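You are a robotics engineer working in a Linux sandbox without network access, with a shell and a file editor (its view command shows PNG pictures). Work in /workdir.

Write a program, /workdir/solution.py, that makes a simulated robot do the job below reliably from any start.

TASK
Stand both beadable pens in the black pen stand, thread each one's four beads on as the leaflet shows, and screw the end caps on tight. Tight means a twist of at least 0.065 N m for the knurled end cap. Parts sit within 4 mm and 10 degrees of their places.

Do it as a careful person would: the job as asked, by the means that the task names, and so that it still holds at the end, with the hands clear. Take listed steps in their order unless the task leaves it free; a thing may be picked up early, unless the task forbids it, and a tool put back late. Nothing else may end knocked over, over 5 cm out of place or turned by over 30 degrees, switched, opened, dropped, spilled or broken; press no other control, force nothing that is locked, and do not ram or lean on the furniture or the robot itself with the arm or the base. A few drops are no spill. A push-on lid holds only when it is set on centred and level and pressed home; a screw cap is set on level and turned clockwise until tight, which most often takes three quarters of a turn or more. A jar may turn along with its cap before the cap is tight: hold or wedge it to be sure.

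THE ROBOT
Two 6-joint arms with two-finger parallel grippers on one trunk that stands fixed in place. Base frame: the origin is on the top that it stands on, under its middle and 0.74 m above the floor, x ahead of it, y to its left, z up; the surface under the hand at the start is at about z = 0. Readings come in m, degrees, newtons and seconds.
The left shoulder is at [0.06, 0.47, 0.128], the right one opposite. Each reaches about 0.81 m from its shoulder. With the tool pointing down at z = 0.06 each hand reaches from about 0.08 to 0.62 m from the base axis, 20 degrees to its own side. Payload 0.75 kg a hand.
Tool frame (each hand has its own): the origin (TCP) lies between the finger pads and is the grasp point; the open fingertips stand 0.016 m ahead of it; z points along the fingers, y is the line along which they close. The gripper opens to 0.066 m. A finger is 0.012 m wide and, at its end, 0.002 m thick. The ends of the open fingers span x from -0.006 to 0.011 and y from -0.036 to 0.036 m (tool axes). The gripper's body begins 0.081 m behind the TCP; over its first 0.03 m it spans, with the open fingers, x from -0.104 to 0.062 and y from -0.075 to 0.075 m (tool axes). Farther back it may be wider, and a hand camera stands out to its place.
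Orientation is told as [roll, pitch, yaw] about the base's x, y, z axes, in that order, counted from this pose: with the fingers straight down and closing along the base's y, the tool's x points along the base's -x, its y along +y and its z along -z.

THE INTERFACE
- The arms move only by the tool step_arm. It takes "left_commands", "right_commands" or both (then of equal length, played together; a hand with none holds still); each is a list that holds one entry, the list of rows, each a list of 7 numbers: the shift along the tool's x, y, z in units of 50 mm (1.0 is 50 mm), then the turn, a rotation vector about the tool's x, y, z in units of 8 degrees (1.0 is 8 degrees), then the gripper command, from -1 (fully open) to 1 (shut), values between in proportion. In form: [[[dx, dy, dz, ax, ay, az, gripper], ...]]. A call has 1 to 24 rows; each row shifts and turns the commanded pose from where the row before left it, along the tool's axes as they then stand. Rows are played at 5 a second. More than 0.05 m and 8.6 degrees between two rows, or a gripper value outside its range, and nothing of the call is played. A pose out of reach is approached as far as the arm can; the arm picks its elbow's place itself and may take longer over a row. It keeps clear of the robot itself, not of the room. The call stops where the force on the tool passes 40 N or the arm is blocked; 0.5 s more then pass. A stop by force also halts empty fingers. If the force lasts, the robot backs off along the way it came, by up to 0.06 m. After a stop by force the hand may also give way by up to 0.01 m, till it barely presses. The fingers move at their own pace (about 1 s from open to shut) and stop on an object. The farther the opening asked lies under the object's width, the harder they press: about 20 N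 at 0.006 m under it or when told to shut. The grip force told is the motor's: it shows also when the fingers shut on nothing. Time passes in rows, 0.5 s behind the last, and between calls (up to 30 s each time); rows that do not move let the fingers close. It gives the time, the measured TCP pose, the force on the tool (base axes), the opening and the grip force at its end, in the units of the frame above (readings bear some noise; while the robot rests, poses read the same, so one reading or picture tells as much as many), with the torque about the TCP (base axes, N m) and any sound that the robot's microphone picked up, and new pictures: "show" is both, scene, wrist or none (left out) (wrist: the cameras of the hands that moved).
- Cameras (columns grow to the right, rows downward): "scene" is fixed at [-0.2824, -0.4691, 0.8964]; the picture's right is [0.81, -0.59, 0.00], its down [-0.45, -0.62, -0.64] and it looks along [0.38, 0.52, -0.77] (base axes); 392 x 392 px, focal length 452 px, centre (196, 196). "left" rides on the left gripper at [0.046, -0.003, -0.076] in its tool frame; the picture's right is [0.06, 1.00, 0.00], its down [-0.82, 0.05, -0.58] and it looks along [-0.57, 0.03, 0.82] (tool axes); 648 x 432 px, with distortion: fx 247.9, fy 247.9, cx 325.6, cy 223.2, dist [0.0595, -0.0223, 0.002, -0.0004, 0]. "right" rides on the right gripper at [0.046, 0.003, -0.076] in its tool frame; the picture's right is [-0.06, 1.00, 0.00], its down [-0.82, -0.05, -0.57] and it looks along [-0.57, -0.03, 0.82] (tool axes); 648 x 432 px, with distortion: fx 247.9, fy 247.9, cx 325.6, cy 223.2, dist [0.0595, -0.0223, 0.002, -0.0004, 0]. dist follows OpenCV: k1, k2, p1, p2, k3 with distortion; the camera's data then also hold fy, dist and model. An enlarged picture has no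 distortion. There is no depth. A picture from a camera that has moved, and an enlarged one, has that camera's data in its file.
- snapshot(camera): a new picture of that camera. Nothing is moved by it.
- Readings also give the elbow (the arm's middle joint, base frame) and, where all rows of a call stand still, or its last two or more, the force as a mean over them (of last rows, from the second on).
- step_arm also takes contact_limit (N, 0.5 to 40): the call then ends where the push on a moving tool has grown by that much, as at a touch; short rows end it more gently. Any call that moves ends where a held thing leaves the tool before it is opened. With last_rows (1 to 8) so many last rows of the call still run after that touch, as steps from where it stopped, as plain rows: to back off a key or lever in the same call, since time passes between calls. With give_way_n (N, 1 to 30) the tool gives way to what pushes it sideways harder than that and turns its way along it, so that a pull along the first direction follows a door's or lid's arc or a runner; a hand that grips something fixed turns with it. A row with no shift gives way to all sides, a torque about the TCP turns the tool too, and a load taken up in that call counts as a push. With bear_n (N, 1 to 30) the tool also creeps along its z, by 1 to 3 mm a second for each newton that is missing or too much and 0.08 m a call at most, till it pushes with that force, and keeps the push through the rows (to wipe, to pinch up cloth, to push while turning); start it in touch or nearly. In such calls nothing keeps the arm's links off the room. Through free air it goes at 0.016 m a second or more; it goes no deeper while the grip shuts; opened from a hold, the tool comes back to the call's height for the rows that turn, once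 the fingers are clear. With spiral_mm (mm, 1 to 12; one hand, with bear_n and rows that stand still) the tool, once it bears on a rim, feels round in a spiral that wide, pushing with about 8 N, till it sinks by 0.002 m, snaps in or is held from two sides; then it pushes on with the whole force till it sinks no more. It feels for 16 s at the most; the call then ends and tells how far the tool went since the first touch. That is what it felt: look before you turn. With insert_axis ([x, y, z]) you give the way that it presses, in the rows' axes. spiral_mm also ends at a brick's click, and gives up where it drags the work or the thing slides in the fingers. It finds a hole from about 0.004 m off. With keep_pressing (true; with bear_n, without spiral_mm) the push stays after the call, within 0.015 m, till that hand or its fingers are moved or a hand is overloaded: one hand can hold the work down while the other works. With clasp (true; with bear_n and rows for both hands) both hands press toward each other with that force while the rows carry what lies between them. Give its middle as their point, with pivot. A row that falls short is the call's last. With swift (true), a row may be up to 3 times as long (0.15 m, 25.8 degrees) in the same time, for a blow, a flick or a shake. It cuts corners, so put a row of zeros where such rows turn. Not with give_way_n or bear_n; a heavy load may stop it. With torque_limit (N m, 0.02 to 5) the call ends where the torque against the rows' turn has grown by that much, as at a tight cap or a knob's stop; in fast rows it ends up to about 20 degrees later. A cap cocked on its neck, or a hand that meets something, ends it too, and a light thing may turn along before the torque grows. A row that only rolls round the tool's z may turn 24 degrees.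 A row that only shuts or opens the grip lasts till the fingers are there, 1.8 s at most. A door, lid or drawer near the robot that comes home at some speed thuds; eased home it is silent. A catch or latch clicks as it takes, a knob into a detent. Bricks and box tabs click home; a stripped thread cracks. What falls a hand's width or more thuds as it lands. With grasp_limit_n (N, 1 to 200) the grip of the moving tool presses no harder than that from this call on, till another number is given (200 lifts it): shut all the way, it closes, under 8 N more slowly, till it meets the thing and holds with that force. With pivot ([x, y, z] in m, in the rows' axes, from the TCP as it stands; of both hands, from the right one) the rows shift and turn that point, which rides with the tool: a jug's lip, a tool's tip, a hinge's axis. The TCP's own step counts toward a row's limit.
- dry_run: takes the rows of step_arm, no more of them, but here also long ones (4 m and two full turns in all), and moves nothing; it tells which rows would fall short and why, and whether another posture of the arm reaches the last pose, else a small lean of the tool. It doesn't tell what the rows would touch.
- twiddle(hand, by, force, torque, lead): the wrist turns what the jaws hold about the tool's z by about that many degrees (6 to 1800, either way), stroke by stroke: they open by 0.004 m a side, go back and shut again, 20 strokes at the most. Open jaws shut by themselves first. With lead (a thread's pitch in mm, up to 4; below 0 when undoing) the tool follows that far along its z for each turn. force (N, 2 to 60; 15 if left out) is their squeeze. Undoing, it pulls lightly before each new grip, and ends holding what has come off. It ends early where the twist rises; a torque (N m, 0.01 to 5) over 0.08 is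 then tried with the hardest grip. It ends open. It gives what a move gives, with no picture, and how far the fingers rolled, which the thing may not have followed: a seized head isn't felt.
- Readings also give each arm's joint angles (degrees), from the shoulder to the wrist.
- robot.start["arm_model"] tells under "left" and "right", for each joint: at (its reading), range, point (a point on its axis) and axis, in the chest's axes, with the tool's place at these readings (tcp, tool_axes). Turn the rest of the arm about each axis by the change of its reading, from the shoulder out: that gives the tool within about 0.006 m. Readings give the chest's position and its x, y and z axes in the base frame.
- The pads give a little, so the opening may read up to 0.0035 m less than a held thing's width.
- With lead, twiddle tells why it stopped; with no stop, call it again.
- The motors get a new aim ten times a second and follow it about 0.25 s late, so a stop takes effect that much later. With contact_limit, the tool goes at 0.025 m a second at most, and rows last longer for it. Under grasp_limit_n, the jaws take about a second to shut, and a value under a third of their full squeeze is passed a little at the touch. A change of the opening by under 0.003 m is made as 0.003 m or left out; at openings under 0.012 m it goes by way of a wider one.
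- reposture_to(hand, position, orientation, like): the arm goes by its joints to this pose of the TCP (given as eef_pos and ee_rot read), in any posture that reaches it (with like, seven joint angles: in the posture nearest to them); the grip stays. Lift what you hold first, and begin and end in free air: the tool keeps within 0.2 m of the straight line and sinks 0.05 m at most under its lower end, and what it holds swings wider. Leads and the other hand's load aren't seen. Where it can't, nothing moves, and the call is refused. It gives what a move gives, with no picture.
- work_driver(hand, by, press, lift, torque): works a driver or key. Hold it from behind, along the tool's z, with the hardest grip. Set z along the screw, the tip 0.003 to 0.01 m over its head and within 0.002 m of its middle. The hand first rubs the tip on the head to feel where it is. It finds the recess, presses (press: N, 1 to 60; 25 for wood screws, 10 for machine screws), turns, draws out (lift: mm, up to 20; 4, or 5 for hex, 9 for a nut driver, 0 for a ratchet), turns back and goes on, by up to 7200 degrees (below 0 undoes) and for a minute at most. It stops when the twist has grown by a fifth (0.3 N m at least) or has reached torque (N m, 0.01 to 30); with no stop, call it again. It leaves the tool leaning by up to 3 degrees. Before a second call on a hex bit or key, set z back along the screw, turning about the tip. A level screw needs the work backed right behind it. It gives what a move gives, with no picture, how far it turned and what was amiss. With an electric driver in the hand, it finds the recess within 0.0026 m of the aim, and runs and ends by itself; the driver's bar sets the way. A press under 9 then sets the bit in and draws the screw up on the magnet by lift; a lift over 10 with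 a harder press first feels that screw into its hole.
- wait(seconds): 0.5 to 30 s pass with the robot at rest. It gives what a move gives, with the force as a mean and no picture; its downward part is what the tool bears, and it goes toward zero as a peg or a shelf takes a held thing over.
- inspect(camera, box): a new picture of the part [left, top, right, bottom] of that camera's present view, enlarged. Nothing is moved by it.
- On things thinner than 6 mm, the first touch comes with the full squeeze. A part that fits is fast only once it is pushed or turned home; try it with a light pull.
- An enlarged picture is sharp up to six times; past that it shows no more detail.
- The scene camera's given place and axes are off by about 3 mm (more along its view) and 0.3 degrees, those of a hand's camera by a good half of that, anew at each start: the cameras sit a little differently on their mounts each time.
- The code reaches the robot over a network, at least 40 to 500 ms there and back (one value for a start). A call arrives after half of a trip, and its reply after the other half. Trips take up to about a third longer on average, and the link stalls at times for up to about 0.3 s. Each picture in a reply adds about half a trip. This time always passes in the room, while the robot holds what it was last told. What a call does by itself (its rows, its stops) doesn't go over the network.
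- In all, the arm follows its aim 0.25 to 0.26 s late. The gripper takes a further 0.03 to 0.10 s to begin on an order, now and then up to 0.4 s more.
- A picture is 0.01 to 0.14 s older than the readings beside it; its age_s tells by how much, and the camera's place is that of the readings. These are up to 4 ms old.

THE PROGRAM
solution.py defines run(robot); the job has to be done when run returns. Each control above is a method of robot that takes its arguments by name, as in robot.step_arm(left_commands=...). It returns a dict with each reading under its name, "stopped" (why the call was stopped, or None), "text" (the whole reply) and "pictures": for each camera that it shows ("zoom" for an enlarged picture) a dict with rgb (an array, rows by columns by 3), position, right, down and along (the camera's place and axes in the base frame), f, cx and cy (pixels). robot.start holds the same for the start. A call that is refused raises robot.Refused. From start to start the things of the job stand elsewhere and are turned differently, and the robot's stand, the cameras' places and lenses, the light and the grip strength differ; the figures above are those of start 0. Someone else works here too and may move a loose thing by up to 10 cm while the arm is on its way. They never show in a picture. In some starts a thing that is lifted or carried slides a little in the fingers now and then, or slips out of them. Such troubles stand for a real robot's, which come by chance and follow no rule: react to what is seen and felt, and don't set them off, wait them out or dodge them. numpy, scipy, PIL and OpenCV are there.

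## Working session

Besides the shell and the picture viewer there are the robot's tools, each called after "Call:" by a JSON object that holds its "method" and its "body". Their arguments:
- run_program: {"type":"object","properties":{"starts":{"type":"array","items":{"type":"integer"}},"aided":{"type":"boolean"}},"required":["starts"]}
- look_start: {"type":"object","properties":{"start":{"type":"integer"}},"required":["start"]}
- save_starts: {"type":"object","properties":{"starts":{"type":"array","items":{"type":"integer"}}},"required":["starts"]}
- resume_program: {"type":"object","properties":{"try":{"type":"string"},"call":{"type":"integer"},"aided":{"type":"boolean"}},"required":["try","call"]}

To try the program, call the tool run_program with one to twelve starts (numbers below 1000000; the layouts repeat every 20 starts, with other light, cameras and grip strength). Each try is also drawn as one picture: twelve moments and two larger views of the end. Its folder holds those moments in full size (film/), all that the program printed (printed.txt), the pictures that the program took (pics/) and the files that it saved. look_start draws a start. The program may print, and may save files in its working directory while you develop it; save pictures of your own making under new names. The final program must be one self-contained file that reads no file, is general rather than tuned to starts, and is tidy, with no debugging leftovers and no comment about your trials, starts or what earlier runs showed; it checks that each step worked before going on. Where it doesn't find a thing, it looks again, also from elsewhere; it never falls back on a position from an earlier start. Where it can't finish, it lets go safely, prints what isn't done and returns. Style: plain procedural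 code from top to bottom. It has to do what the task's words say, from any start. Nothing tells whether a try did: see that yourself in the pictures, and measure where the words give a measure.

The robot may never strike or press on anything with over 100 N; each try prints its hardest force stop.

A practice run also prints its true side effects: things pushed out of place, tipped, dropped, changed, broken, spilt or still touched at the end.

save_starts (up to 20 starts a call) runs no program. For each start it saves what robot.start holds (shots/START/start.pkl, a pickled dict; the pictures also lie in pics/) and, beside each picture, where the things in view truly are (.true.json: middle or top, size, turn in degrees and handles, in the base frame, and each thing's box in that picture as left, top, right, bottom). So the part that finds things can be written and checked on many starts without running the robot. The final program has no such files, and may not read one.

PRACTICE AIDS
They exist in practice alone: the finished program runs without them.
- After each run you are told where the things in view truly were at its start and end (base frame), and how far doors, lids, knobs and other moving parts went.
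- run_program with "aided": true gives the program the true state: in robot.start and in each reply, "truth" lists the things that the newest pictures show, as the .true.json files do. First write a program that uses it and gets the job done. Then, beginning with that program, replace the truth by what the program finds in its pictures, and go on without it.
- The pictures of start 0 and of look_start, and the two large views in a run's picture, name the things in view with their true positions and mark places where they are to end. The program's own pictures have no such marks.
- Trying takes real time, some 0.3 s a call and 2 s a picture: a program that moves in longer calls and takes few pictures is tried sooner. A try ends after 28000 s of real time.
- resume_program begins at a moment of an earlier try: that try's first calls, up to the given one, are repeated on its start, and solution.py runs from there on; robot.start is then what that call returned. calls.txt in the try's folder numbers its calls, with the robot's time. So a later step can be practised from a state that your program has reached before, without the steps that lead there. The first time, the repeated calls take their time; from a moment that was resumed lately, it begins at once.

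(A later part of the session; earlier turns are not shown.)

```bash
cd /workdir/dev; cat src/60_handle.py src/70_mount.py
```

```text
# Taking things and setting them down. The fingers always close level and, where they can, across the thing's axis.
# A held thing's lean is the tool's pitch at which its axis would stand upright.

HOLDS = {"round": (3, 0, 10), "faceted": (3, 0, 11), "spacer": (3, 0, 14), "cap": (0.5, 0, 11), "pen": (3, 0, 8)}
SQUEEZE = 15
PITCHES = np.arange(-50, 41, 10)
YAWS = np.arange(0, 360, 15)


def middle_of(thing, pose):
    return spread(pose, Z * BARREL * (thing["form"] == "pen"))


def right_way_up(thing, in_hand):
    """Beads go on either way up, so their axis is taken to point toward the wrist."""
    flip = thing["form"] not in ("cap", "pen") and in_hand[1][:, 2] @ [-0.2, 0, 1] > 0
    return in_hand[0], in_hand[1] @ DOWN if flip else in_hand[1]


def lean_and_skew(in_hand):
    axis = in_hand[1][:, 2]
    return deg(np.arctan2(axis[0], -axis[2])), deg(np.arcsin(min(abs(axis[1]), 1)))


def tilt_cost(thing, tilt):
    """How much work is left with a thing that is set down at this tilt."""
    if thing["form"] == "pen":
        return abs(tilt - 90) / 5
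    return min(tilt if thing["form"] == "cap" else min(tilt, 180 - tilt), 60 + abs(tilt - 90)) / 20


def approach(thing, pose):
    """The poses by which the tool comes to a thing."""
    back = shifted(pose, pose[1][:, 2] * -0.035)
    return [shifted(back, Z * 0.065)] * bool(thing.get("upright")) + [back, shifted(pose, pose[1][:, 2] * -0.012), pose]


def fitting_in(arm, thing, pose, boxes):
    """How awkward it is to have the open fingers round a thing, with the pose and the opening that it takes."""
    return min(((extra + trouble(arm, approach(thing, at), hand_balls(opening), boxes), at, opening)
                for extra, opening in ((0, 0.032), (0.6, 0.025)) for higher in (0, 1.5, 3.5)
                for extra, at in [(extra + higher / 4, shifted(pose, Z * higher * MM))]), key=lambda option: option[0])


def choose_grasp(world, thing, pen):
    """The easiest way to take a thing and get on with it: the arm, the tool's pose and the opening; or None."""
    form, axis, options = thing["form"], thing["pose"][1][:, 2], []
    for arm in world["arms"]:
        for yaw in YAWS + deg(np.arctan2(axis[1], axis[0])):
            for pitch in PITCHES:
                pose = holding(np.multiply(HOLDS[form], MM), middle_of(thing, thing["pose"]), tool_turn(yaw, pitch))
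                in_hand = right_way_up(thing, compose(inverse(pose), thing["pose"]))
                lean, skew = lean_and_skew(in_hand)
                if skew < 18 or (skew > 72 and form != "pen") or form == "round":
                    left = np.cos(rad(skew)) * np.cos(rad(lean - np.clip(lean, -45, 40)))
                    detour = 4 + (0 if form == "pen" else tilt_cost(thing, deg(np.arccos(left))))
                    cost = strain(arm, joints_for(arm, pose)) + (pitch / 45) ** 2 + min(skew, 30) / 20 + 0.2 * arm["parked"]
                    cost += np.inf if form == "pen" and (12 < lean < 38 or abs(lean) > 120) else 0
                    options.append((cost + (0 if can_mount(thing, in_hand) else detour), cost, detour, arm, pose, in_hand))
    best, boxes, onward = (np.inf, None), obstacles(world, thing), {}
    for least, cost, detour, arm, pose, in_hand in sorted(options, key=lambda option: option[0]):
        if least >= best[0]:
            break
        key = arm["name"], *np.round(in_hand[1][:, 0 if form == "pen" else 2:].ravel() * 20)
        if key not in onward:
            onward[key] = choose_mounting(world, arm, thing, in_hand, pen)[0]
        cost += min(onward[key], detour)
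        if cost < best[0]:
            awkward, pose, opening = fitting_in(arm, thing, pose, boxes)
            best = min(best, (cost + awkward, (arm, pose, opening)), key=lambda option: option[0])
    note("grasp", thing["name"], best[0], best[1] and (best[1][0]["name"], *best[1][1:]))
    return best[1]


def sight_thing(robot, arm, thing, pose, spread_of_axis):
    """The exact pose of a pen or part near an expected one, from where the hand is; None if it isn't there."""
    if thing["form"] != "pen":
        return sight_part(look(robot, arm, pose[0], 0.02), thing, pose, spread_of_axis)
    view = look(robot, arm, pen_points(pose, PEN_POINT, 0.05 if arm["load"] else ROD_TIP), 0.016)
    found, share = sight_pen([view], thing, pose, 2.5 * MM, 1 + spread_of_axis / 6)
    return found if share > 0.35 else None


def holds(arm):
    return arm["load"] is not None and arm["width"] > 3 * MM


def sight_load(robot, arm):
    """Sets how the load lies in the fingers; tells whether it was seen there."""
    load, tool = arm["load"], tool_pose(arm)
    found = sight_thing(robot, arm, load, compose(tool, load["in_hand"]), 20) if holds(arm) else None
    if found:
        load["in_hand"] = right_way_up(load, compose(inverse(tool), found))
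        note("load", load["name"], load["in_hand"], arm["width"])
    return found is not None


def unsettle(thing):
    """Takes note that a thing has to be looked at again."""
    thing["sure"] = False


def pick(robot, world, thing, pen):
    """Takes a thing and lifts it; gives the arm that holds it, or None."""
    choice = choose_grasp(world, thing, pen)
    unsettle(thing)
    if not choice:
        return None
    arm, pose, opening = choice
    employ(robot, world, arm)
    set_opening(robot, arm, opening)
    if travel(robot, world, arm, approach(thing, pose)[0]):
        return None
    found = sight_thing(robot, arm, thing, thing["pose"], 0)
    if not found:
        return None
    shift = middle_of(thing, found) - middle_of(thing, thing["pose"])
    shift[2] = np.clip(shift[2], -0.5 * MM, 3 * MM)
    *_, near, pose = approach(thing, shifted(pose, shift))
    thing["pose"], hold = found, np.multiply(HOLDS[thing["form"]], MM)
    stopped = move_through(robot, arm, approach(thing, pose)[1:-1])
    if not stopped:
        trim(robot, arm, hold, spread(near, hold), 2 * MM, 3 * MM)
        error = trim(robot, arm, hold, spread(pose, hold), 0.7 * MM if thing["form"] == "cap" else 1.2 * MM, 1.2 * MM)
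        stopped = norm(error) > 3.5 * MM
    if not stopped:
        set_opening(robot, arm, 0.0, grasp_limit_n=SQUEEZE)
    note("closed", thing["name"], stopped, arm["width"], compose(inverse(tool_pose(arm)), found))
    if stopped or not 4 * MM < arm["width"] < 21 * MM:
        withdraw(robot, arm, thing, opening)
        return None
    point, R = compose(inverse(tool_pose(arm)), found)
    if lean_and_skew((point, R))[1] < 30 and thing["form"] != "round":
        R = turn_between(R[:, 2], unit(R[:, 2] * [1, 0, 1])) @ R
    point = point - Y * middle_of(thing, (point, R))[1]
    thing.update(in_hand=right_way_up(thing, (point, R)), pose=None, upright=False)
    arm["load"] = thing
    slide(robot, arm, shifted(tool_pose(arm), Z * (0.06 if thing["form"] == "pen" else 0.04)))
    sight_load(robot, arm)
    return arm


def move_through(robot, arm, poses):
    for pose in poses:
        stopped = slide(robot, arm, pose)
        if stopped:
            return stopped
    return None


def withdraw(robot, arm, thing, opening):
    """Opens the fingers and draws them back the way they came."""
    arm["load"] = None
    set_opening(robot, arm, opening)
    move_through(robot, arm, approach(thing, tool_pose(arm))[-3::-1])


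def free_spots(world, arm, pen):
    """Level, free places that this arm and the one by the pen both reach, with how poor each is, best first."""
    spots = table_grid([0.2, -0.04], (0.44, 0.84), 0.02, 0).reshape(-1, 3)
    spots[:, 2] = floor_under(world, spots)
    size = 70 if arm["load"]["form"] == "pen" else 18
    level = np.all([floor_under(world, spots + step) == spots[:, 2] for step in ring(size, 0, 12)], 0) & (spots[:, 2] < 0.02)
    room = gaps(np.c_[spots + Z * 0.01, 0 * spots[:, 0]], obstacles(world))[:, 1 + len(world["boards"]):].min(1) - size * MM
    costs = np.where(level & (room > 0.005), 1.5 * np.maximum(1 - room / 0.04, 0) + 0.4 * (spots[:, 2] == 0), np.inf)
    for hand in (arm, nearer_arm(world, seat_of(world, pen)[0])):
        costs += (np.maximum(np.abs(norm((spots - hand["base"][0])[:, :2]) - 0.36) - 0.08, 0) / 0.08) ** 2
    costs += 2 * norm(spots - tool_pose(arm)[0])
    chosen = []
    for k in np.argsort(costs):
        if len(chosen) < 8 and costs[k] < np.inf and all(norm(spots[k] - spot) > 0.05 for _, spot in chosen):
            chosen.append((costs[k], spots[k]))
    return chosen


def set_down(robot, world, arm, pen):
    """Puts the load on a free spot, turned so that it is easier to take next time; tells whether it did."""
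    thing, options = arm["load"], []
    in_hand, shoulder = thing["in_hand"], nearer_arm(world, seat_of(world, pen)[0])["base"][0]
    pitches = [*PITCHES, np.clip(lean_and_skew(in_hand)[0], -50, 40)]
    for poor, spot in free_spots(world, arm, pen):
        across = unit(np.cross(Z, spot - shoulder))
        for R in (tool_turn(yaw, pitch) for yaw in YAWS for pitch in pitches):
            turned = R @ in_hand[1]
            cost = poor + tilt_cost(thing, angle_between(turned[:, 2], Z)) + 2 * abs(turned[:, 2] @ across) + 0.5 * (1 + R[2, 2])
            target = (spot + Z * (lowest(thing, turned) + 0.8 * MM)) - (middle_of(thing, (0, turned)) * [1, 1, 0])
            options.append((cost, holding(in_hand[0], target, R)))
    best, boxes = (np.inf, None), obstacles(world)
    for cost, pose in sorted(options, key=lambda option: option[0]):
        if cost < best[0] and cost + strain(arm, joints_for(arm, pose)) < best[0]:
            awkward, *way = fitting_in(arm, thing, pose, boxes)
            best = min(best, (cost + awkward, way), key=lambda option: option[0])
    note("set down", thing["name"], best)
    if not best[1]:
        return False
    pose, opening = best[1]
    if travel(robot, world, arm, shifted(pose, Z * 0.03)) or not holds(arm):
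        return False
    slide(robot, arm, shifted(pose, Z * 0.01))
    trim(robot, arm, in_hand[0], spread(pose, in_hand[0]), 3 * MM, 1.2 * MM)
    thing["pose"] = compose(tool_pose(arm), in_hand)
    withdraw(robot, arm, thing, opening)
    return True


# Putting the pens into the stand, and the beads and caps onto the pens

THREAD_PITCH, CAP_TORQUE = 0.7, 0.08
ROD_VIEWS = np.array([[-30, -30, 33], [-30, 30, 33], [0, 0, 33]]) * MM


def can_mount(thing, in_hand):
    lean, skew = lean_and_skew(in_hand)
    if thing["form"] == "cap":
        return np.hypot(lean, skew) < 7 and norm(in_hand[0][:2]) < 3 * MM
    return abs(lean) < 55 if thing["form"] == "pen" else -16 < lean < 51 and skew < 12


def over_rod(pen, point, R, offset):
    """The tool's pose that has a point of it at an offset from the rod's tip, counted in the tool's level axes."""
    return holding(point, spread(pen["pose"], Z * ROD_TIP) + offset @ [unit(np.cross(Z, R[:, 1])), R[:, 1], Z], R)


def release_height(part, pen):
    """How high on the pen the part's middle is when the fingers leave it."""
    if part["form"] == "cap":
        return ROD_TIP
    return max(stack_height(pen) + HALF_HEIGHT[part["form"]] + 3 * MM, ROD_TIP - 0.014)


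def choose_mounting(world, arm, thing, in_hand, pen):
    """How awkward it is to put a thing, so held, in its place, and the tool's rotation for that."""
    if not can_mount(thing, in_hand):
        return np.inf, None
    lean = lean_and_skew(in_hand)[0]
    R = tool_turn(0, lean)
    R = DOWN if thing["form"] == "cap" else turn_between(R @ in_hand[1][:, 2], Z) @ R
    boxes, balls, options = obstacles(world, pen), hand_balls(0.03), []
    if thing is pen:
        seat = seat_of(world, pen)
        for quarter in range(4):
            pose = compose((seat[0], seat[1] @ turn(Z * quarter * np.pi / 2)), inverse(in_hand))
            options.append([shifted(pose, Z * height) for height in (0.1, 0.05, 0)])
    else:
        for yaw in YAWS:
            offsets = [*ROD_VIEWS, Z * (release_height(thing, pen) - ROD_TIP)]
            options.append([over_rod(pen, in_hand[0], turn(Z * rad(yaw)) @ R, offset) for offset in offsets])
    best = np.inf, None
    for poses in options:
        q = joints_for(arm, poses[-1])
        cost = (lean / 45) ** 2 + 0.2 * (q[5] ** 2 + q[3] ** 2) + 5 * norm((poses[-1][0] - arm["base"][0])[:2]) ** 2 - 0.6
        if cost + strain(arm, q) < best[0]:
            best = min(best, (max(cost, 0) + trouble(arm, poses, balls, boxes), poses[0][1]), key=lambda option: option[0])
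    return best


def lower(robot, arm, point, R, targets):
    """Takes a point of the tool exactly over the first target, and then down through the others, for as long as
    nothing holds it up. Tells whether it got to the last."""
    if slide(robot, arm, holding(point, targets[0] + Z * 4 * MM, R)):
        return False
    for number, target in enumerate(targets):
        error = trim(robot, arm, point, target, 2.5 * MM if number else 0.7 * MM, 1.6 * MM)
        note("lower", error, None, arm["width"], arm["reply"][arm["name"] + "_force"])
        if norm(error) > 3.2 * MM or not holds(arm):
            return False
    return True


def rise(robot, arm, height):
    """Lifts the tool straight up to a height."""
    pose = tool_pose(arm)
    return slide(robot, arm, shifted(pose, Z * max(height - pose[0][2], 0)))


def pen_views(robot, world, arm, pen, count):
    """Slanting views of a standing pen, each from another side."""
    views, middle = [], spread(pen["pose"], Z * 0.06)

    def dislike(way, q):
        return 4 * way[2] + sum(3 * max(1 - norm(way - unit(view["camera"][0] - middle)) / 0.9, 0) for view in views)

    while len(views) < count and go_and_face(robot, world, arm, middle, 0.19, dislike):
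        views.append(past_load(look(robot, arm, pen_points(pen["pose"], -0.02, 0.11), 0.015)))
    return views


def insert_pen(robot, world, arm, pen, R):
    """Stands the held pen in its hole; tells whether it sits there."""
    point = spread(pen["in_hand"], Z * PEN_POINT)
    if travel(robot, world, arm, holding(point, seat_of(world, pen)[0] + Z * 0.025, R)) or not sight_load(robot, arm):
        return False
    view = past_load(look(robot, arm, spread(world["stand"], STAND[0]["corners"]), 0.01))
    stand, share, _ = fit([view], STAND, world["stand"], [3 * MM, 3 * MM, MM, 0.003, 0.003, 0.03], 4 * MM)
    note("hover stand", share, change_between(world["stand"], stand))
    if share < 0.4:
        refind_stand(robot, world, arm)
        return False
    move_stand(world, stand)
    seat, point = seat_of(world, pen), spread(pen["in_hand"], Z * PEN_POINT)
    R = choose_mounting(world, arm, pen, pen["in_hand"], pen)[1]
    if R is None or norm(turn_of(R @ tool_pose(arm)[1].T)) > rad(25):
        return False
    lower(robot, arm, point, R, [seat[0] + Z * depth * MM for depth in (4, -7, -13, -19)]) and \
        slide(robot, arm, holding(point, seat[0] - Z * 0.033, R), 0.008)
    held = compose(tool_pose(arm), pen["in_hand"])
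    if not holds(arm) or held[0][2] > seat[0][2] + 0.032:
        rise(robot, arm, tool_pose(arm)[0][2] + 0.02)
        return False
    pen.update(upright=True, pose=held)
    set_opening(robot, arm, 0.017)
    take_readings(arm, robot.wait(seconds=0.5))
    withdraw(robot, arm, pen, 0.032)
    views = pen_views(robot, world, arm, pen, 2)
    fits = [sight_pen(views, pen, (seat[0] + Z * height, held[1]), 2 * MM, 3) for height in (0, 0.0265)]
    pose, share = max(fits, key=lambda option: option[1])
    if share > 0.4 and abs(pose[0][2] - seat[0][2]) < 3 * MM:
        pen.update(seated=True, pose=seat)
    elif share > 0.4:
        pen.update(sure=True, pose=(pose[0], pose[1] @ turn(Z * rad(30))))
    return pen["seated"]


def on_pen(robot, world, arm, part, pen):
    """Whether the part shows on top of the pen's stack, from where the hand is or else from the side."""
    pose = spread(pen["pose"], Z * (stack_height(pen) + HALF_HEIGHT[part["form"]])), pen["pose"][1]
    if sight_part(look(robot, arm, pose[0], 0.02), part, pose, 0):
        return True
    return any(sight_part(view, part, pose, 0) for view in pen_views(robot, world, arm, pen, 3))


def tighten(robot, arm):
    """Turns the held cap on till the twist has risen, and takes the hand off it; tells whether the twist rose."""
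    name, tight = arm["name"], False
    for _ in range(4):
        reply = robot.twiddle(hand=name, by=720, force=SQUEEZE, torque=CAP_TORQUE, lead=THREAD_PITCH)
        note("twiddle", reply["text"])
        tight = "rose to the torque" in reply["text"]
        if tight or reply["stopped"]:
            break
    arm["grip"], arm["load"] = 0.0, None
    rows = [[0, 0, 0, 0, 0, 0, arm["grip"]]] + [[0, 0, -0.3, 0, 0, 0, arm["grip"]]] * 3
    take_readings(arm, robot.step_arm(**{name + "_commands": [rows]}))
    fix_aim(robot, arm)
    return tight


def thread_part(robot, world, arm, pen, R):
    """Puts the held bead or cap on the pen; tells whether it is on."""
    part, views = arm["load"], []
    for offset in ROD_VIEWS:
        goal = over_rod(pen, part["in_hand"][0], R, offset)
        if (slide(robot, arm, goal) if views else travel(robot, world, arm, goal)) or not holds(arm):
            return False
        views.append(past_load(look(robot, arm, pen_points(pen["pose"], stack_height(pen) - 0.015), 0.016)))
    pose, share = sight_pen(views, pen, pen["pose"], 2 * MM, 1.5)
    if share < 0.4:
        refind_stand(robot, world, arm)
        return False
    pen["pose"] = pose
    if not sight_load(robot, arm) or angle_between(R @ part["in_hand"][1][:, 2], Z) > 7:
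        return False
    half, last = HALF_HEIGHT[part["form"]], release_height(part, pen)
    mouth = spread(part["in_hand"], -Z * half)
    heights = [ROD_TIP + depth * MM for depth in (3.5, -3.5, -11) if ROD_TIP + depth * MM > last - half + 2 * MM] + [last - half]
    if not lower(robot, arm, mouth, R, [spread(pose, Z * height) for height in heights]):
        rise(robot, arm, spread(pose, Z * ROD_TIP)[2] + 0.04)
        return False
    if part["form"] == "cap":
        part["tight"] = tighten(robot, arm)
    else:
        arm["load"] = None
        set_opening(robot, arm, 0.03)
        rise(robot, arm, spread(pose, Z * ROD_TIP)[2] + 0.035)
    if not on_pen(robot, world, arm, part, pen):
        forget(world, part)
        return False
    forget(world, part)
    pen["stack"].append(part)
    return True
```

```bash
cd /workdir/dev; cat src/80_run.py harness.py show.py mock.py build.sh
```

```text
# The job, in the leaflet's order

PENS = [("pink", "left", 0.04), ("teal", "right", -0.04)]
STEPS = [("blue", "teal"), ("purple", "pink"), ("yellow", "teal"), ("gold", "pink"), ("silver", "teal"), ("white", "pink"),
         ("green", "teal"), ("red", "pink"), ("cap", "teal"), ("cap", "pink")]
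ATTEMPTS = 10


def mount(robot, world, name, pen):
    """Finds the pen or part of that name and puts it in its place, with whatever that takes; tells whether it did."""
    near, arm, misses = seat_of(world, pen)[0], None, 0
    for _ in range(ATTEMPTS):
        if not arm:
            thing = locate_pen(robot, world, pen, near) if name == pen["name"] else locate(robot, world, name, near)
            if not thing:
                return False
            near, misses = thing["pose"][0], 0
            arm = pick(robot, world, thing, pen)
        if not arm:
            continue
        R = choose_mounting(world, arm, thing, thing["in_hand"], pen)[1] if holds(arm) and misses < 3 else None
        note("mount", name, arm["name"], R, holds(arm))
        if R is not None and (insert_pen if thing is pen else thread_part)(robot, world, arm, pen, R):
            return True
        misses += 1
        if R is None and holds(arm):
            set_down(robot, world, arm, pen)
        if not holds(arm):
            near = tool_pose(arm)[0]
            if arm["load"]:
                note("lost", name, near)
                forget(world, thing)
                arm["load"] = None
                set_opening(robot, arm, 0.032)
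                take_readings(arm, robot.wait(seconds=2))
            arm = None
    return False


def do_job(robot, world):
    """Gives what is not done, or None."""
    views = calibrate(robot, world)
    if not views:
        return "the boards or the leaflet were not found, so nothing was done"
    for name, side, hole in PENS:
        pose = compose(world["boards"][side], (np.array([0.058, 0, 0.05]), np.eye(3)))
        world["pens"].append({"name": name, "form": "pen", "pose": pose, "hole": hole, "stack": [], "upright": True,
                              "seated": False, "sure": True})
    middle = np.mean([board[0] for board in world["boards"].values()], 0)
    if not find_stand(world, views, middle, (0.2, 0.2)) and not refind_stand(robot, world, world["arms"][1]):
        return "the pen stand was not found, so nothing was done"
    for board in list(world["boards"].values())[::-1]:
        survey(robot, world, board[0], -0.35 * X)
    pens = {pen["name"]: pen for pen in world["pens"]}
    for name, colour in [(name, name) for name in pens] + STEPS:
        note("step", name, colour)
        if not mount(robot, world, name, pens[colour]):
            return f"the job stopped at the step '{name}' for the {colour} pen"
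    loose = [name for name, pen in pens.items() if not pen["stack"][-1]["tight"]]
    return f"the cap of the {' and '.join(loose)} pen is not tight" if loose else None


def run(robot):
    world = {"arms": [new_arm(robot, name) for name in ("left", "right")], "boards": {}, "stand": None, "leaflet": None,
             "pens": [], "parts": [], "sightings": []}
    note("world", world)
    try:
        for arm in world["arms"]:
            fix_aim(robot, arm)
            drive(robot, arm, [raised(arm, arm["q"], 0.32)])
        undone = do_job(robot, world)
    except robot.Refused as refusal:
        undone = f"the robot refused a call ({refusal}), and the job stopped there"
    for arm in world["arms"]:
        if holds(arm):
            set_down(robot, world, arm, world["pens"][0])
        park(robot, world, arm)
    print(f"Not done: {undone}." if undone else "Both pens are beaded and their caps are tight.")


# ---- development harness ----
import pickle as _pickle, time as _time, copy as _copy
_LOG = []
_W = {}
def _strip(r):
    r = dict(r)
    if 'pictures' in r: r['pictures'] = {k: {a: b for a, b in c.items() if a != 'rgb'} | {'sum': int(c['rgb'][::7, ::7].sum())} for k, c in r['pictures'].items()}
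    return r
class _Logged:
    def __init__(s, robot): s._r = robot; s.start = robot.start; s.Refused = robot.Refused; s.last = robot.start; s.truth = {}; _LOG.append(('start', {}, _strip(robot.start), 0.0))
    def __getattr__(s, name):
        def call(**kw):
            r = getattr(s._r, name)(**kw); s.last = r
            _LOG.append((name, kw, _strip(r), _time.process_time())); return r
        return call
def _snapshot():
    w = dict(_W['world'], sightings=[])
    return _pickle.dumps(w)
def note(*a):
    if a[0] == 'world': _W['world'] = a[1]; return
    if a[0] in ('step', 'mount', 'lost'): _LOG.append(('state', _snapshot(), None, _time.process_time()))
    _LOG.append(('note', _copy.deepcopy(a), None, _time.process_time()))
_run = run
def run(robot):
    np.set_printoptions(precision=2, suppress=True, linewidth=200)
    cv2.setNumThreads(1)
    try: _run(_Logged(robot))
    finally:
        if _W: _LOG.append(('state', _snapshot(), None, _time.process_time()))
        _pickle.dump(_LOG, open('log.pkl', 'wb'))
"""show.py run [first last] [kinds]: the notes of a run, compactly"""
from logs import *
import sys
from scipy.spatial.transform import Rotation
mm=lambda v: '('+' '.join('%.1f'%x for x in np.asarray(v)*1000)+')'
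def ax(R): a=R[:,2]; return 't%.0f/az%.0f'%(np.degrees(np.arccos(np.clip(a[2],-1,1))),np.degrees(np.arctan2(a[1],a[0])))
def tool(R):
    M=R@np.diag([-1.,1,-1]); yaw=np.degrees(np.arctan2(-M[0,1],M[1,1])); p=np.degrees(np.arctan2(-M[2,0],M[2,2])); return 'yaw%.0f p%.0f'%(yaw,p)
def inh(h): a=h[1][:,2]; return mm(h[0])+' lean%.0f skew%.0f'%(np.degrees(np.arctan2(a[0],-a[2])),np.degrees(np.arcsin(np.clip(a[1],-1,1))))
def fmt(a):
    k=a[0]
    if k=='spot': return 'spot %s %s %.0f'%(mm(a[1][:2]),a[2],a[3])
    if k=='examine': return 'examine %s %s %s'%(a[1],mm(a[2][0]),{n:round(float(s)) for n,s in a[3].items()})
    if k=='examined': return 'examined %s %s %s hole %.2f'%(a[1],mm(a[2][0]),ax(a[2][1]),a[3])
    if k=='sight': return 'sight %s moved %s %s->%s score %.0f share %.2f %s'%(a[1],mm(a[3][0]-a[2][0]),ax(a[2][1]),ax(a[3][1]),a[4],a[5],a[6])
    if k=='pen': return 'pen %s n=%d %s %s share %.2f col %s'%(a[1],a[2],mm(a[4][0]),ax(a[4][1]),a[5],bool(a[6]))
    if k=='stand': return 'stand %.2f %.2f %s'%(a[1],a[2],mm(a[3][0]))
    if k=='grasp': return 'grasp %s cost %.2f '%(a[1],a[2])+('%s %s %s open %.0f'%(a[3][0],mm(a[3][1][0]),tool(a[3][1][1]),a[3][2]*1000) if a[3] else 'NONE')
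    if k=='load': return 'load %s %s w%.1f'%(a[1],inh(a[2]),a[3]*1000)
    if k=='closed': return 'closed %s %s w%.1f %s'%(a[1],a[2],a[3]*1000,inh(a[4]))
    if k=='settle': return 'settle %s -> %s'%(mm(a[1]),a[2] if isinstance(a[2],str) else mm(a[2]))
    if k=='lower': return 'lower %s %s w%.1f F%s'%(mm(a[1]),a[2],a[3]*1000,a[4])
    if k=='mount': return 'mount %s %s %s holds %s'%(a[1],a[2],None if a[3] is None else tool(a[3]),a[4])
    if k=='set down': return 'set down %s cost %.2f '%(a[1],a[2][0])+('%s %s'%(mm(a[2][1][0][0]),tool(a[2][1][0][1])) if a[2][1] else 'NONE')
    if k=='hover stand': return 'hover stand %.2f %s %s'%(a[1],mm(a[2][:3]),np.degrees(a[2][3:]))
    if k=='twiddle': return 'twiddle '+' | '.join(l for l in a[1].split('\n') if 'roll' in l or 'twist' in l)[:300]
    if k=='trim': return '   trim %s F%.1f'%(mm(a[1]),a[2])
    if k=='lost': return 'LOST %s %s'%(a[1],mm(a[2]))
    return ' '.join(str(x) for x in a)
if __name__=='__main__':
    L=load(sys.argv[1]); a=sys.argv[2:]; lo,hi=(int(a[0]),int(a[1])) if len(a)>1 and a[0].isdigit() else (0,10**9)
    kinds=a[-1].split(',') if a and not a[-1].isdigit() else None
    clock=0;calls=0
    for i,e in enumerate(L):
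        if e[2]: clock=e[2].get('clock',clock); calls+=e[0]!='start'
        if not lo<=i<=hi: continue
        if e[0]=='note' and (not kinds or e[1][0] in kinds or (kinds[0]=='-' and e[1][0] not in kinds)) and not (kinds and kinds[0]=='-' and e[1][0] in kinds): print(i,'c%d t%.0f'%(calls,clock),fmt(e[1]))
        elif e[2] and (e[2].get('stopped') or 'out of reach' in e[2].get('text','')): print(i,'t%.0f'%clock,'STOP',e[0],e[2].get('stopped'))
    print('cpu %.0f'%L[-1][3],'pictures',sum(e[0]=='inspect' for e in L))
"""Kinematic mock with oracle vision: mock.py first last [v]"""
import lib, time, copy
from lib import *
import show
START=filled(load('020_start1')[0][2])
NOTES=[]; VERBOSE=len(sys.argv)>3
def note(*a):
    if a[0]=='world': S['world']=a[1]; return
    NOTES.append(a)
    if VERBOSE and a[0] not in('trim','lower'): print('  ',show.fmt(a))
S={}
def layout(rng):
    bx,by=rng.choice([.1,.15,.2,.25,.3]),rng.choice([.085,.135,.185])
    boards={'left':level_pose(bx,by,0,0),'right':level_pose(bx,by-.38,0,0)}
    yaw=rad(rng.uniform(-22,22))
    stand=level_pose(np.clip(bx+rng.uniform(-.01,.05),.12,.30),by-.19+rng.uniform(-.015,.015),0,yaw)
    leaf=level_pose(bx+rng.uniform(.2,.24),by-.19+rng.uniform(-.12,.12),0,rad(rng.uniform(-10,10)))
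    w=dict(boards=boards,stand=stand,leaflet=leaf,arms=S['arms'],parts=[],pens=[dict(name=n,form='pen',stack=[],upright=True,pose=compose(boards[s],(np.array([.058,0,.05]),np.eye(3)))) for n,s in(('pink','left'),('teal','right'))])
    for side,names in(('left','red blue yellow gold cap'),('right','green purple white silver cap')):
        for n in names.split():
            while True:
                p=boards[side][0]+[rng.uniform(-.12,.13),rng.uniform(-.11,.11),0]; p[2]=floor_under(w,p)
                f=FORMS[n]; t=0 if rng.random()<.55 else {'round':rng.uniform(35,90),'faceted':rng.choice([49,90]),'spacer':rng.choice([30,90]),'cap':rng.choice([90,90,180])}[f]
                R=turn(Z*rng.uniform(0,7))@turn(Y*rad(t)); part=dict(name=n,form=f)
                lev=all(floor_under(w,p+o)==p[2] for o in ring(8,0,8)); p[2]+=lowest(part,R)
                g=gaps(np.r_[p,.009][None],obstacles(w))[0,3:].min()
                if lev and p[2]<.03 and g>.001: break
            w['parts'].append(dict(part,pose=(p,R)))
    return w
class Robot:
    class Refused(Exception): pass
    def __init__(s,rng):
        s.start=START; s.rng=rng; s.arms={n:new_arm(s,n) for n in('left','right')}; S['arms']=list(s.arms.values()); s.clock=0; s.calls=0; s.worst=(1,None)
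        for a in s.arms.values(): a['cmd']=tool_pose(a); a['held']=None
        s.w=layout(rng)
    def reply(s,text=''):
        r={'stopped':None,'text':text,'clock':s.clock}; s.calls+=1
        for n,a in s.arms.items():
            p,R=tool_pose(a); r.update({n+'_eef_pos':list(p),n+'_ee_rot':list(Rotation.from_matrix(R@DOWN).as_euler('xyz',degrees=True)),n+'_grip_width':a['width'],n+'_force':[0,0,0],n+'_joint angles':[0]*7})
            if a['held']: a['held']['pose']=compose((p,R),a['in'])
        return r
    def reposture_to(s,hand,**k): a=s.arms[hand]; a['cmd']=tool_pose(a); return s.reply()
    def wait(s,seconds): return s.reply()
    def twiddle(s,hand,**k): s.release(s.arms[hand]); s.arms[hand]['cmd']=tool_pose(s.arms[hand]); return s.reply('rose to the torque')
    def release(s,a):
        t=a['held']; a['held']=None
        if not t: return
        p,R=t['pose']; tilt=angle_between(R[:,2],Z)
        if t['form']=='pen':
            for h in(.04,-.04):
                seat=compose(s.w['stand'],(np.array([0,h,.048]),np.eye(3)))
                if norm((p-seat[0])[:2])<.006 and tilt<10: t['pose']=seat; return
            tilt=95
        for pen in s.w['pens']:
            if t['form']!='pen' and norm((p-pen['pose'][0])[:2])<.004 and p[2]>.1:
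                if min(tilt,180-tilt)>10: print('  tilted on rod',t['name'],tilt)
                t['pose']=spread(pen['pose'],Z*(stack_height(pen)+HALF_HEIGHT[t['form']])),np.eye(3); pen['stack'].append(t); s.w['parts']=[x for x in s.w['parts'] if x is not t]; return
        f=t['form']; low=min(tilt,180-tilt)
        new={'round':0 if low<28 else low,'faceted':0 if low<35 else 49 if low<70 else 90,'spacer':0 if low<58 else 90,'cap':0 if low<43 else 90,'pen':85}[f]
        new=new if tilt<90 else 180-new
        R=turn(Z*np.arctan2(R[1,2],R[0,2]))@turn(Y*rad(new)); t['upright']=False
        t['pose']=np.r_[p[:2],floor_under(s.w,p)+lowest(t,R)],R; s.staged=getattr(s,'staged',[])+[t['name']]
    def step_arm(s,grasp_limit_n=None,**k):
        (key,(rows,)),=k.items(); a=s.arms[key.split('_')[0]]
        assert 1<=len(rows)<=24
        for r in rows:
            assert norm(np.array(r[:3]))<=1.0001 and norm(np.array(r[3:6]))*8<=8.6 and -1<=r[6]<=1,r
            a['cmd']=compose(a['cmd'],(np.array(r[:3])*.05,turn(rad(8)*np.array(r[3:6])))); s.clock+=.2
            aim=joints_for(a,a['cmd']); (_,R),piv,axs=links(a,aim); sag=SAG*np.cross(axs,piv[5]+.1*R[:,2]-piv)[:,2]; band=FRICTION+.55*np.abs(sag)
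            rest=aim-sag+rad(.15)*s.rng.normal(size=6); a['q']=np.clip(a['q'],rest-band,rest+band)
            if (a['q']<a['limits'][:,0]).any() or (a['q']>a['limits'][:,1]).any(): print('  LIMIT',a['name'],deg(a['q']))
            if a['held']: a['held']['pose']=compose(tool_pose(a),a['in'])
            near=[t for t in s.w['parts']+s.w['pens'] if t is not a['held'] and norm(t['pose'][0]-tool_pose(a)[0])>(.03 if t['form']!='pen' else 0) and not(t['form']=='pen' and norm((t['pose'][0]-tool_pose(a)[0])[:2])<.035)]
            c=clearance(a,a['q'],hand_balls(a['width']),obstacles(dict(s.w,parts=[t for t in near if t['form']!='pen'],pens=[t for t in near if t['form']=='pen'])))
            if c<s.worst[0]: s.worst=c,show.fmt(NOTES[-1]) if NOTES else ''
        want=(1-r[6])/2*.066; s.clock+=.6
        if want<.003 and not a['held']:
            tool=tool_pose(a); t=min(s.w['parts']+s.w['pens'],key=lambda t:norm(middle_of(t,t['pose'])-spread(tool,Z*.01)))
            if norm(middle_of(t,t['pose'])-spread(tool,Z*.01))<.011:
                p,R=compose(inverse(tool),t['pose'])
                if t['form']!='round' and abs(R[1,2])<.5: R=turn_between(R[:,2],unit(R[:,2]*[1,0,1]))@R
                a['held']=t; a['in']=p-Y*middle_of(t,(p,R))[1],R
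        if want>.003: s.release(a)
        a['width']=.014 if a['held'] else want
        return s.reply()
def near_truth(things,pose,name,within=.008):
    return next((t for t in things if t['name']==name and norm(t['pose'][0]-pose[0])<within),None)
def calibrate(robot,world):
    world.update(boards=robot.w['boards'],leaflet=robot.w['leaflet'])
    for arm in world['arms']: park(robot,world,arm)
    return [0]
def find_stand(world,*a): move_stand(world,S['robot'].w['stand']); return True
def look(robot,arm,*a): return {'arm':arm,'camera':compose(tool_pose(arm),arm['camera'])}
def past_load(v): return v
def fit(views,shape,guess,*a): return guess,1,None
def survey(robot,world,centre,lean):
    arm=employ(robot,world,nearer_arm(world,centre))
    if not go_and_face(robot,world,arm,centre,0.32,lambda way,q:4*norm(way-unit(Z+lean))): print('  no survey view',centre); return
    for t in robot.w['parts']:
        if np.abs(t['pose'][0]-centre).max()<.16 and all(norm(p['pose'][0]-t['pose'][0])>.013 for p in world['parts']): world['parts'].append(dict(name=t['name'],form=t['form'],pose=t['pose'],sure=False))
def examine(robot,world,part):
    arm=employ(robot,world,nearer_arm(world,part['pose'][0])); t=near_truth(robot.w['parts'],part['pose'],part['name'])
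    if not go_and_face(robot,world,arm,part['pose'][0],0.16,lambda way,q:4*(1-abs(way@part['pose'][1][:,2]))): print('  no examine view',part['pose'][0]); t=None
    if t:
        part.update(pose=t['pose'],sure=True); note('examined',part['name'],part['pose'],0)
        f=abs(unit(look(robot,arm)['camera'][0]-t['pose'][0])@t['pose'][1][:,2])
        if f<.55 and t['form'] in('cap','spacer'): print('  poor facing %.2f'%f,t['name'],t['pose'][0])
    else: forget(world,part)
def sight_part(view,part,pose,spread):
    w=S['robot'].w; t=near_truth(w['parts']+w['pens'][0]['stack']+w['pens'][1]['stack'],pose,part['name'])
    return t and (t['pose'][0],t['pose'][1] if t['pose'][1][:,2]@pose[1][:,2]>0 else t['pose'][1]@DOWN)
def sight_pen(views,pen,pose,*a):
    t=near_truth(S['robot'].w['pens'],pose,pen['name'],.012); return (t['pose'],1) if t and views else (pose,0)
def locate_pen(robot,world,pen,near):
    t=[t for t in robot.w['pens'] if t['name']==pen['name']][0]; pen.update(pose=t['pose'],upright=t['upright'],sure=True); return pen
for n in 'note calibrate find_stand look past_load fit survey examine sight_part sight_pen locate_pen'.split(): setattr(lib,n,globals()[n])
if __name__=='__main__':
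  for seed in range(int(sys.argv[1]),int(sys.argv[2])):
    NOTES.clear(); t0=time.process_time(); S['robot']=r=Robot(np.random.default_rng(seed))
    print('seed',seed,r.w['boards']['left'][0],end=' '); run(r)
    print('   t %.0f calls %d cpu %.0f'%(r.clock,r.calls,time.process_time()-t0),'picks',sum(n[0]=='grasp' for n in NOTES),'staged',getattr(r,'staged',[]),'worst %.1f'%(r.worst[0]*1000),r.worst[1][:50],flush=True)
cd /workdir/dev; cat src/*.py $1 harness.py > ../solution.py; python3 lint.py ../solution.py
```

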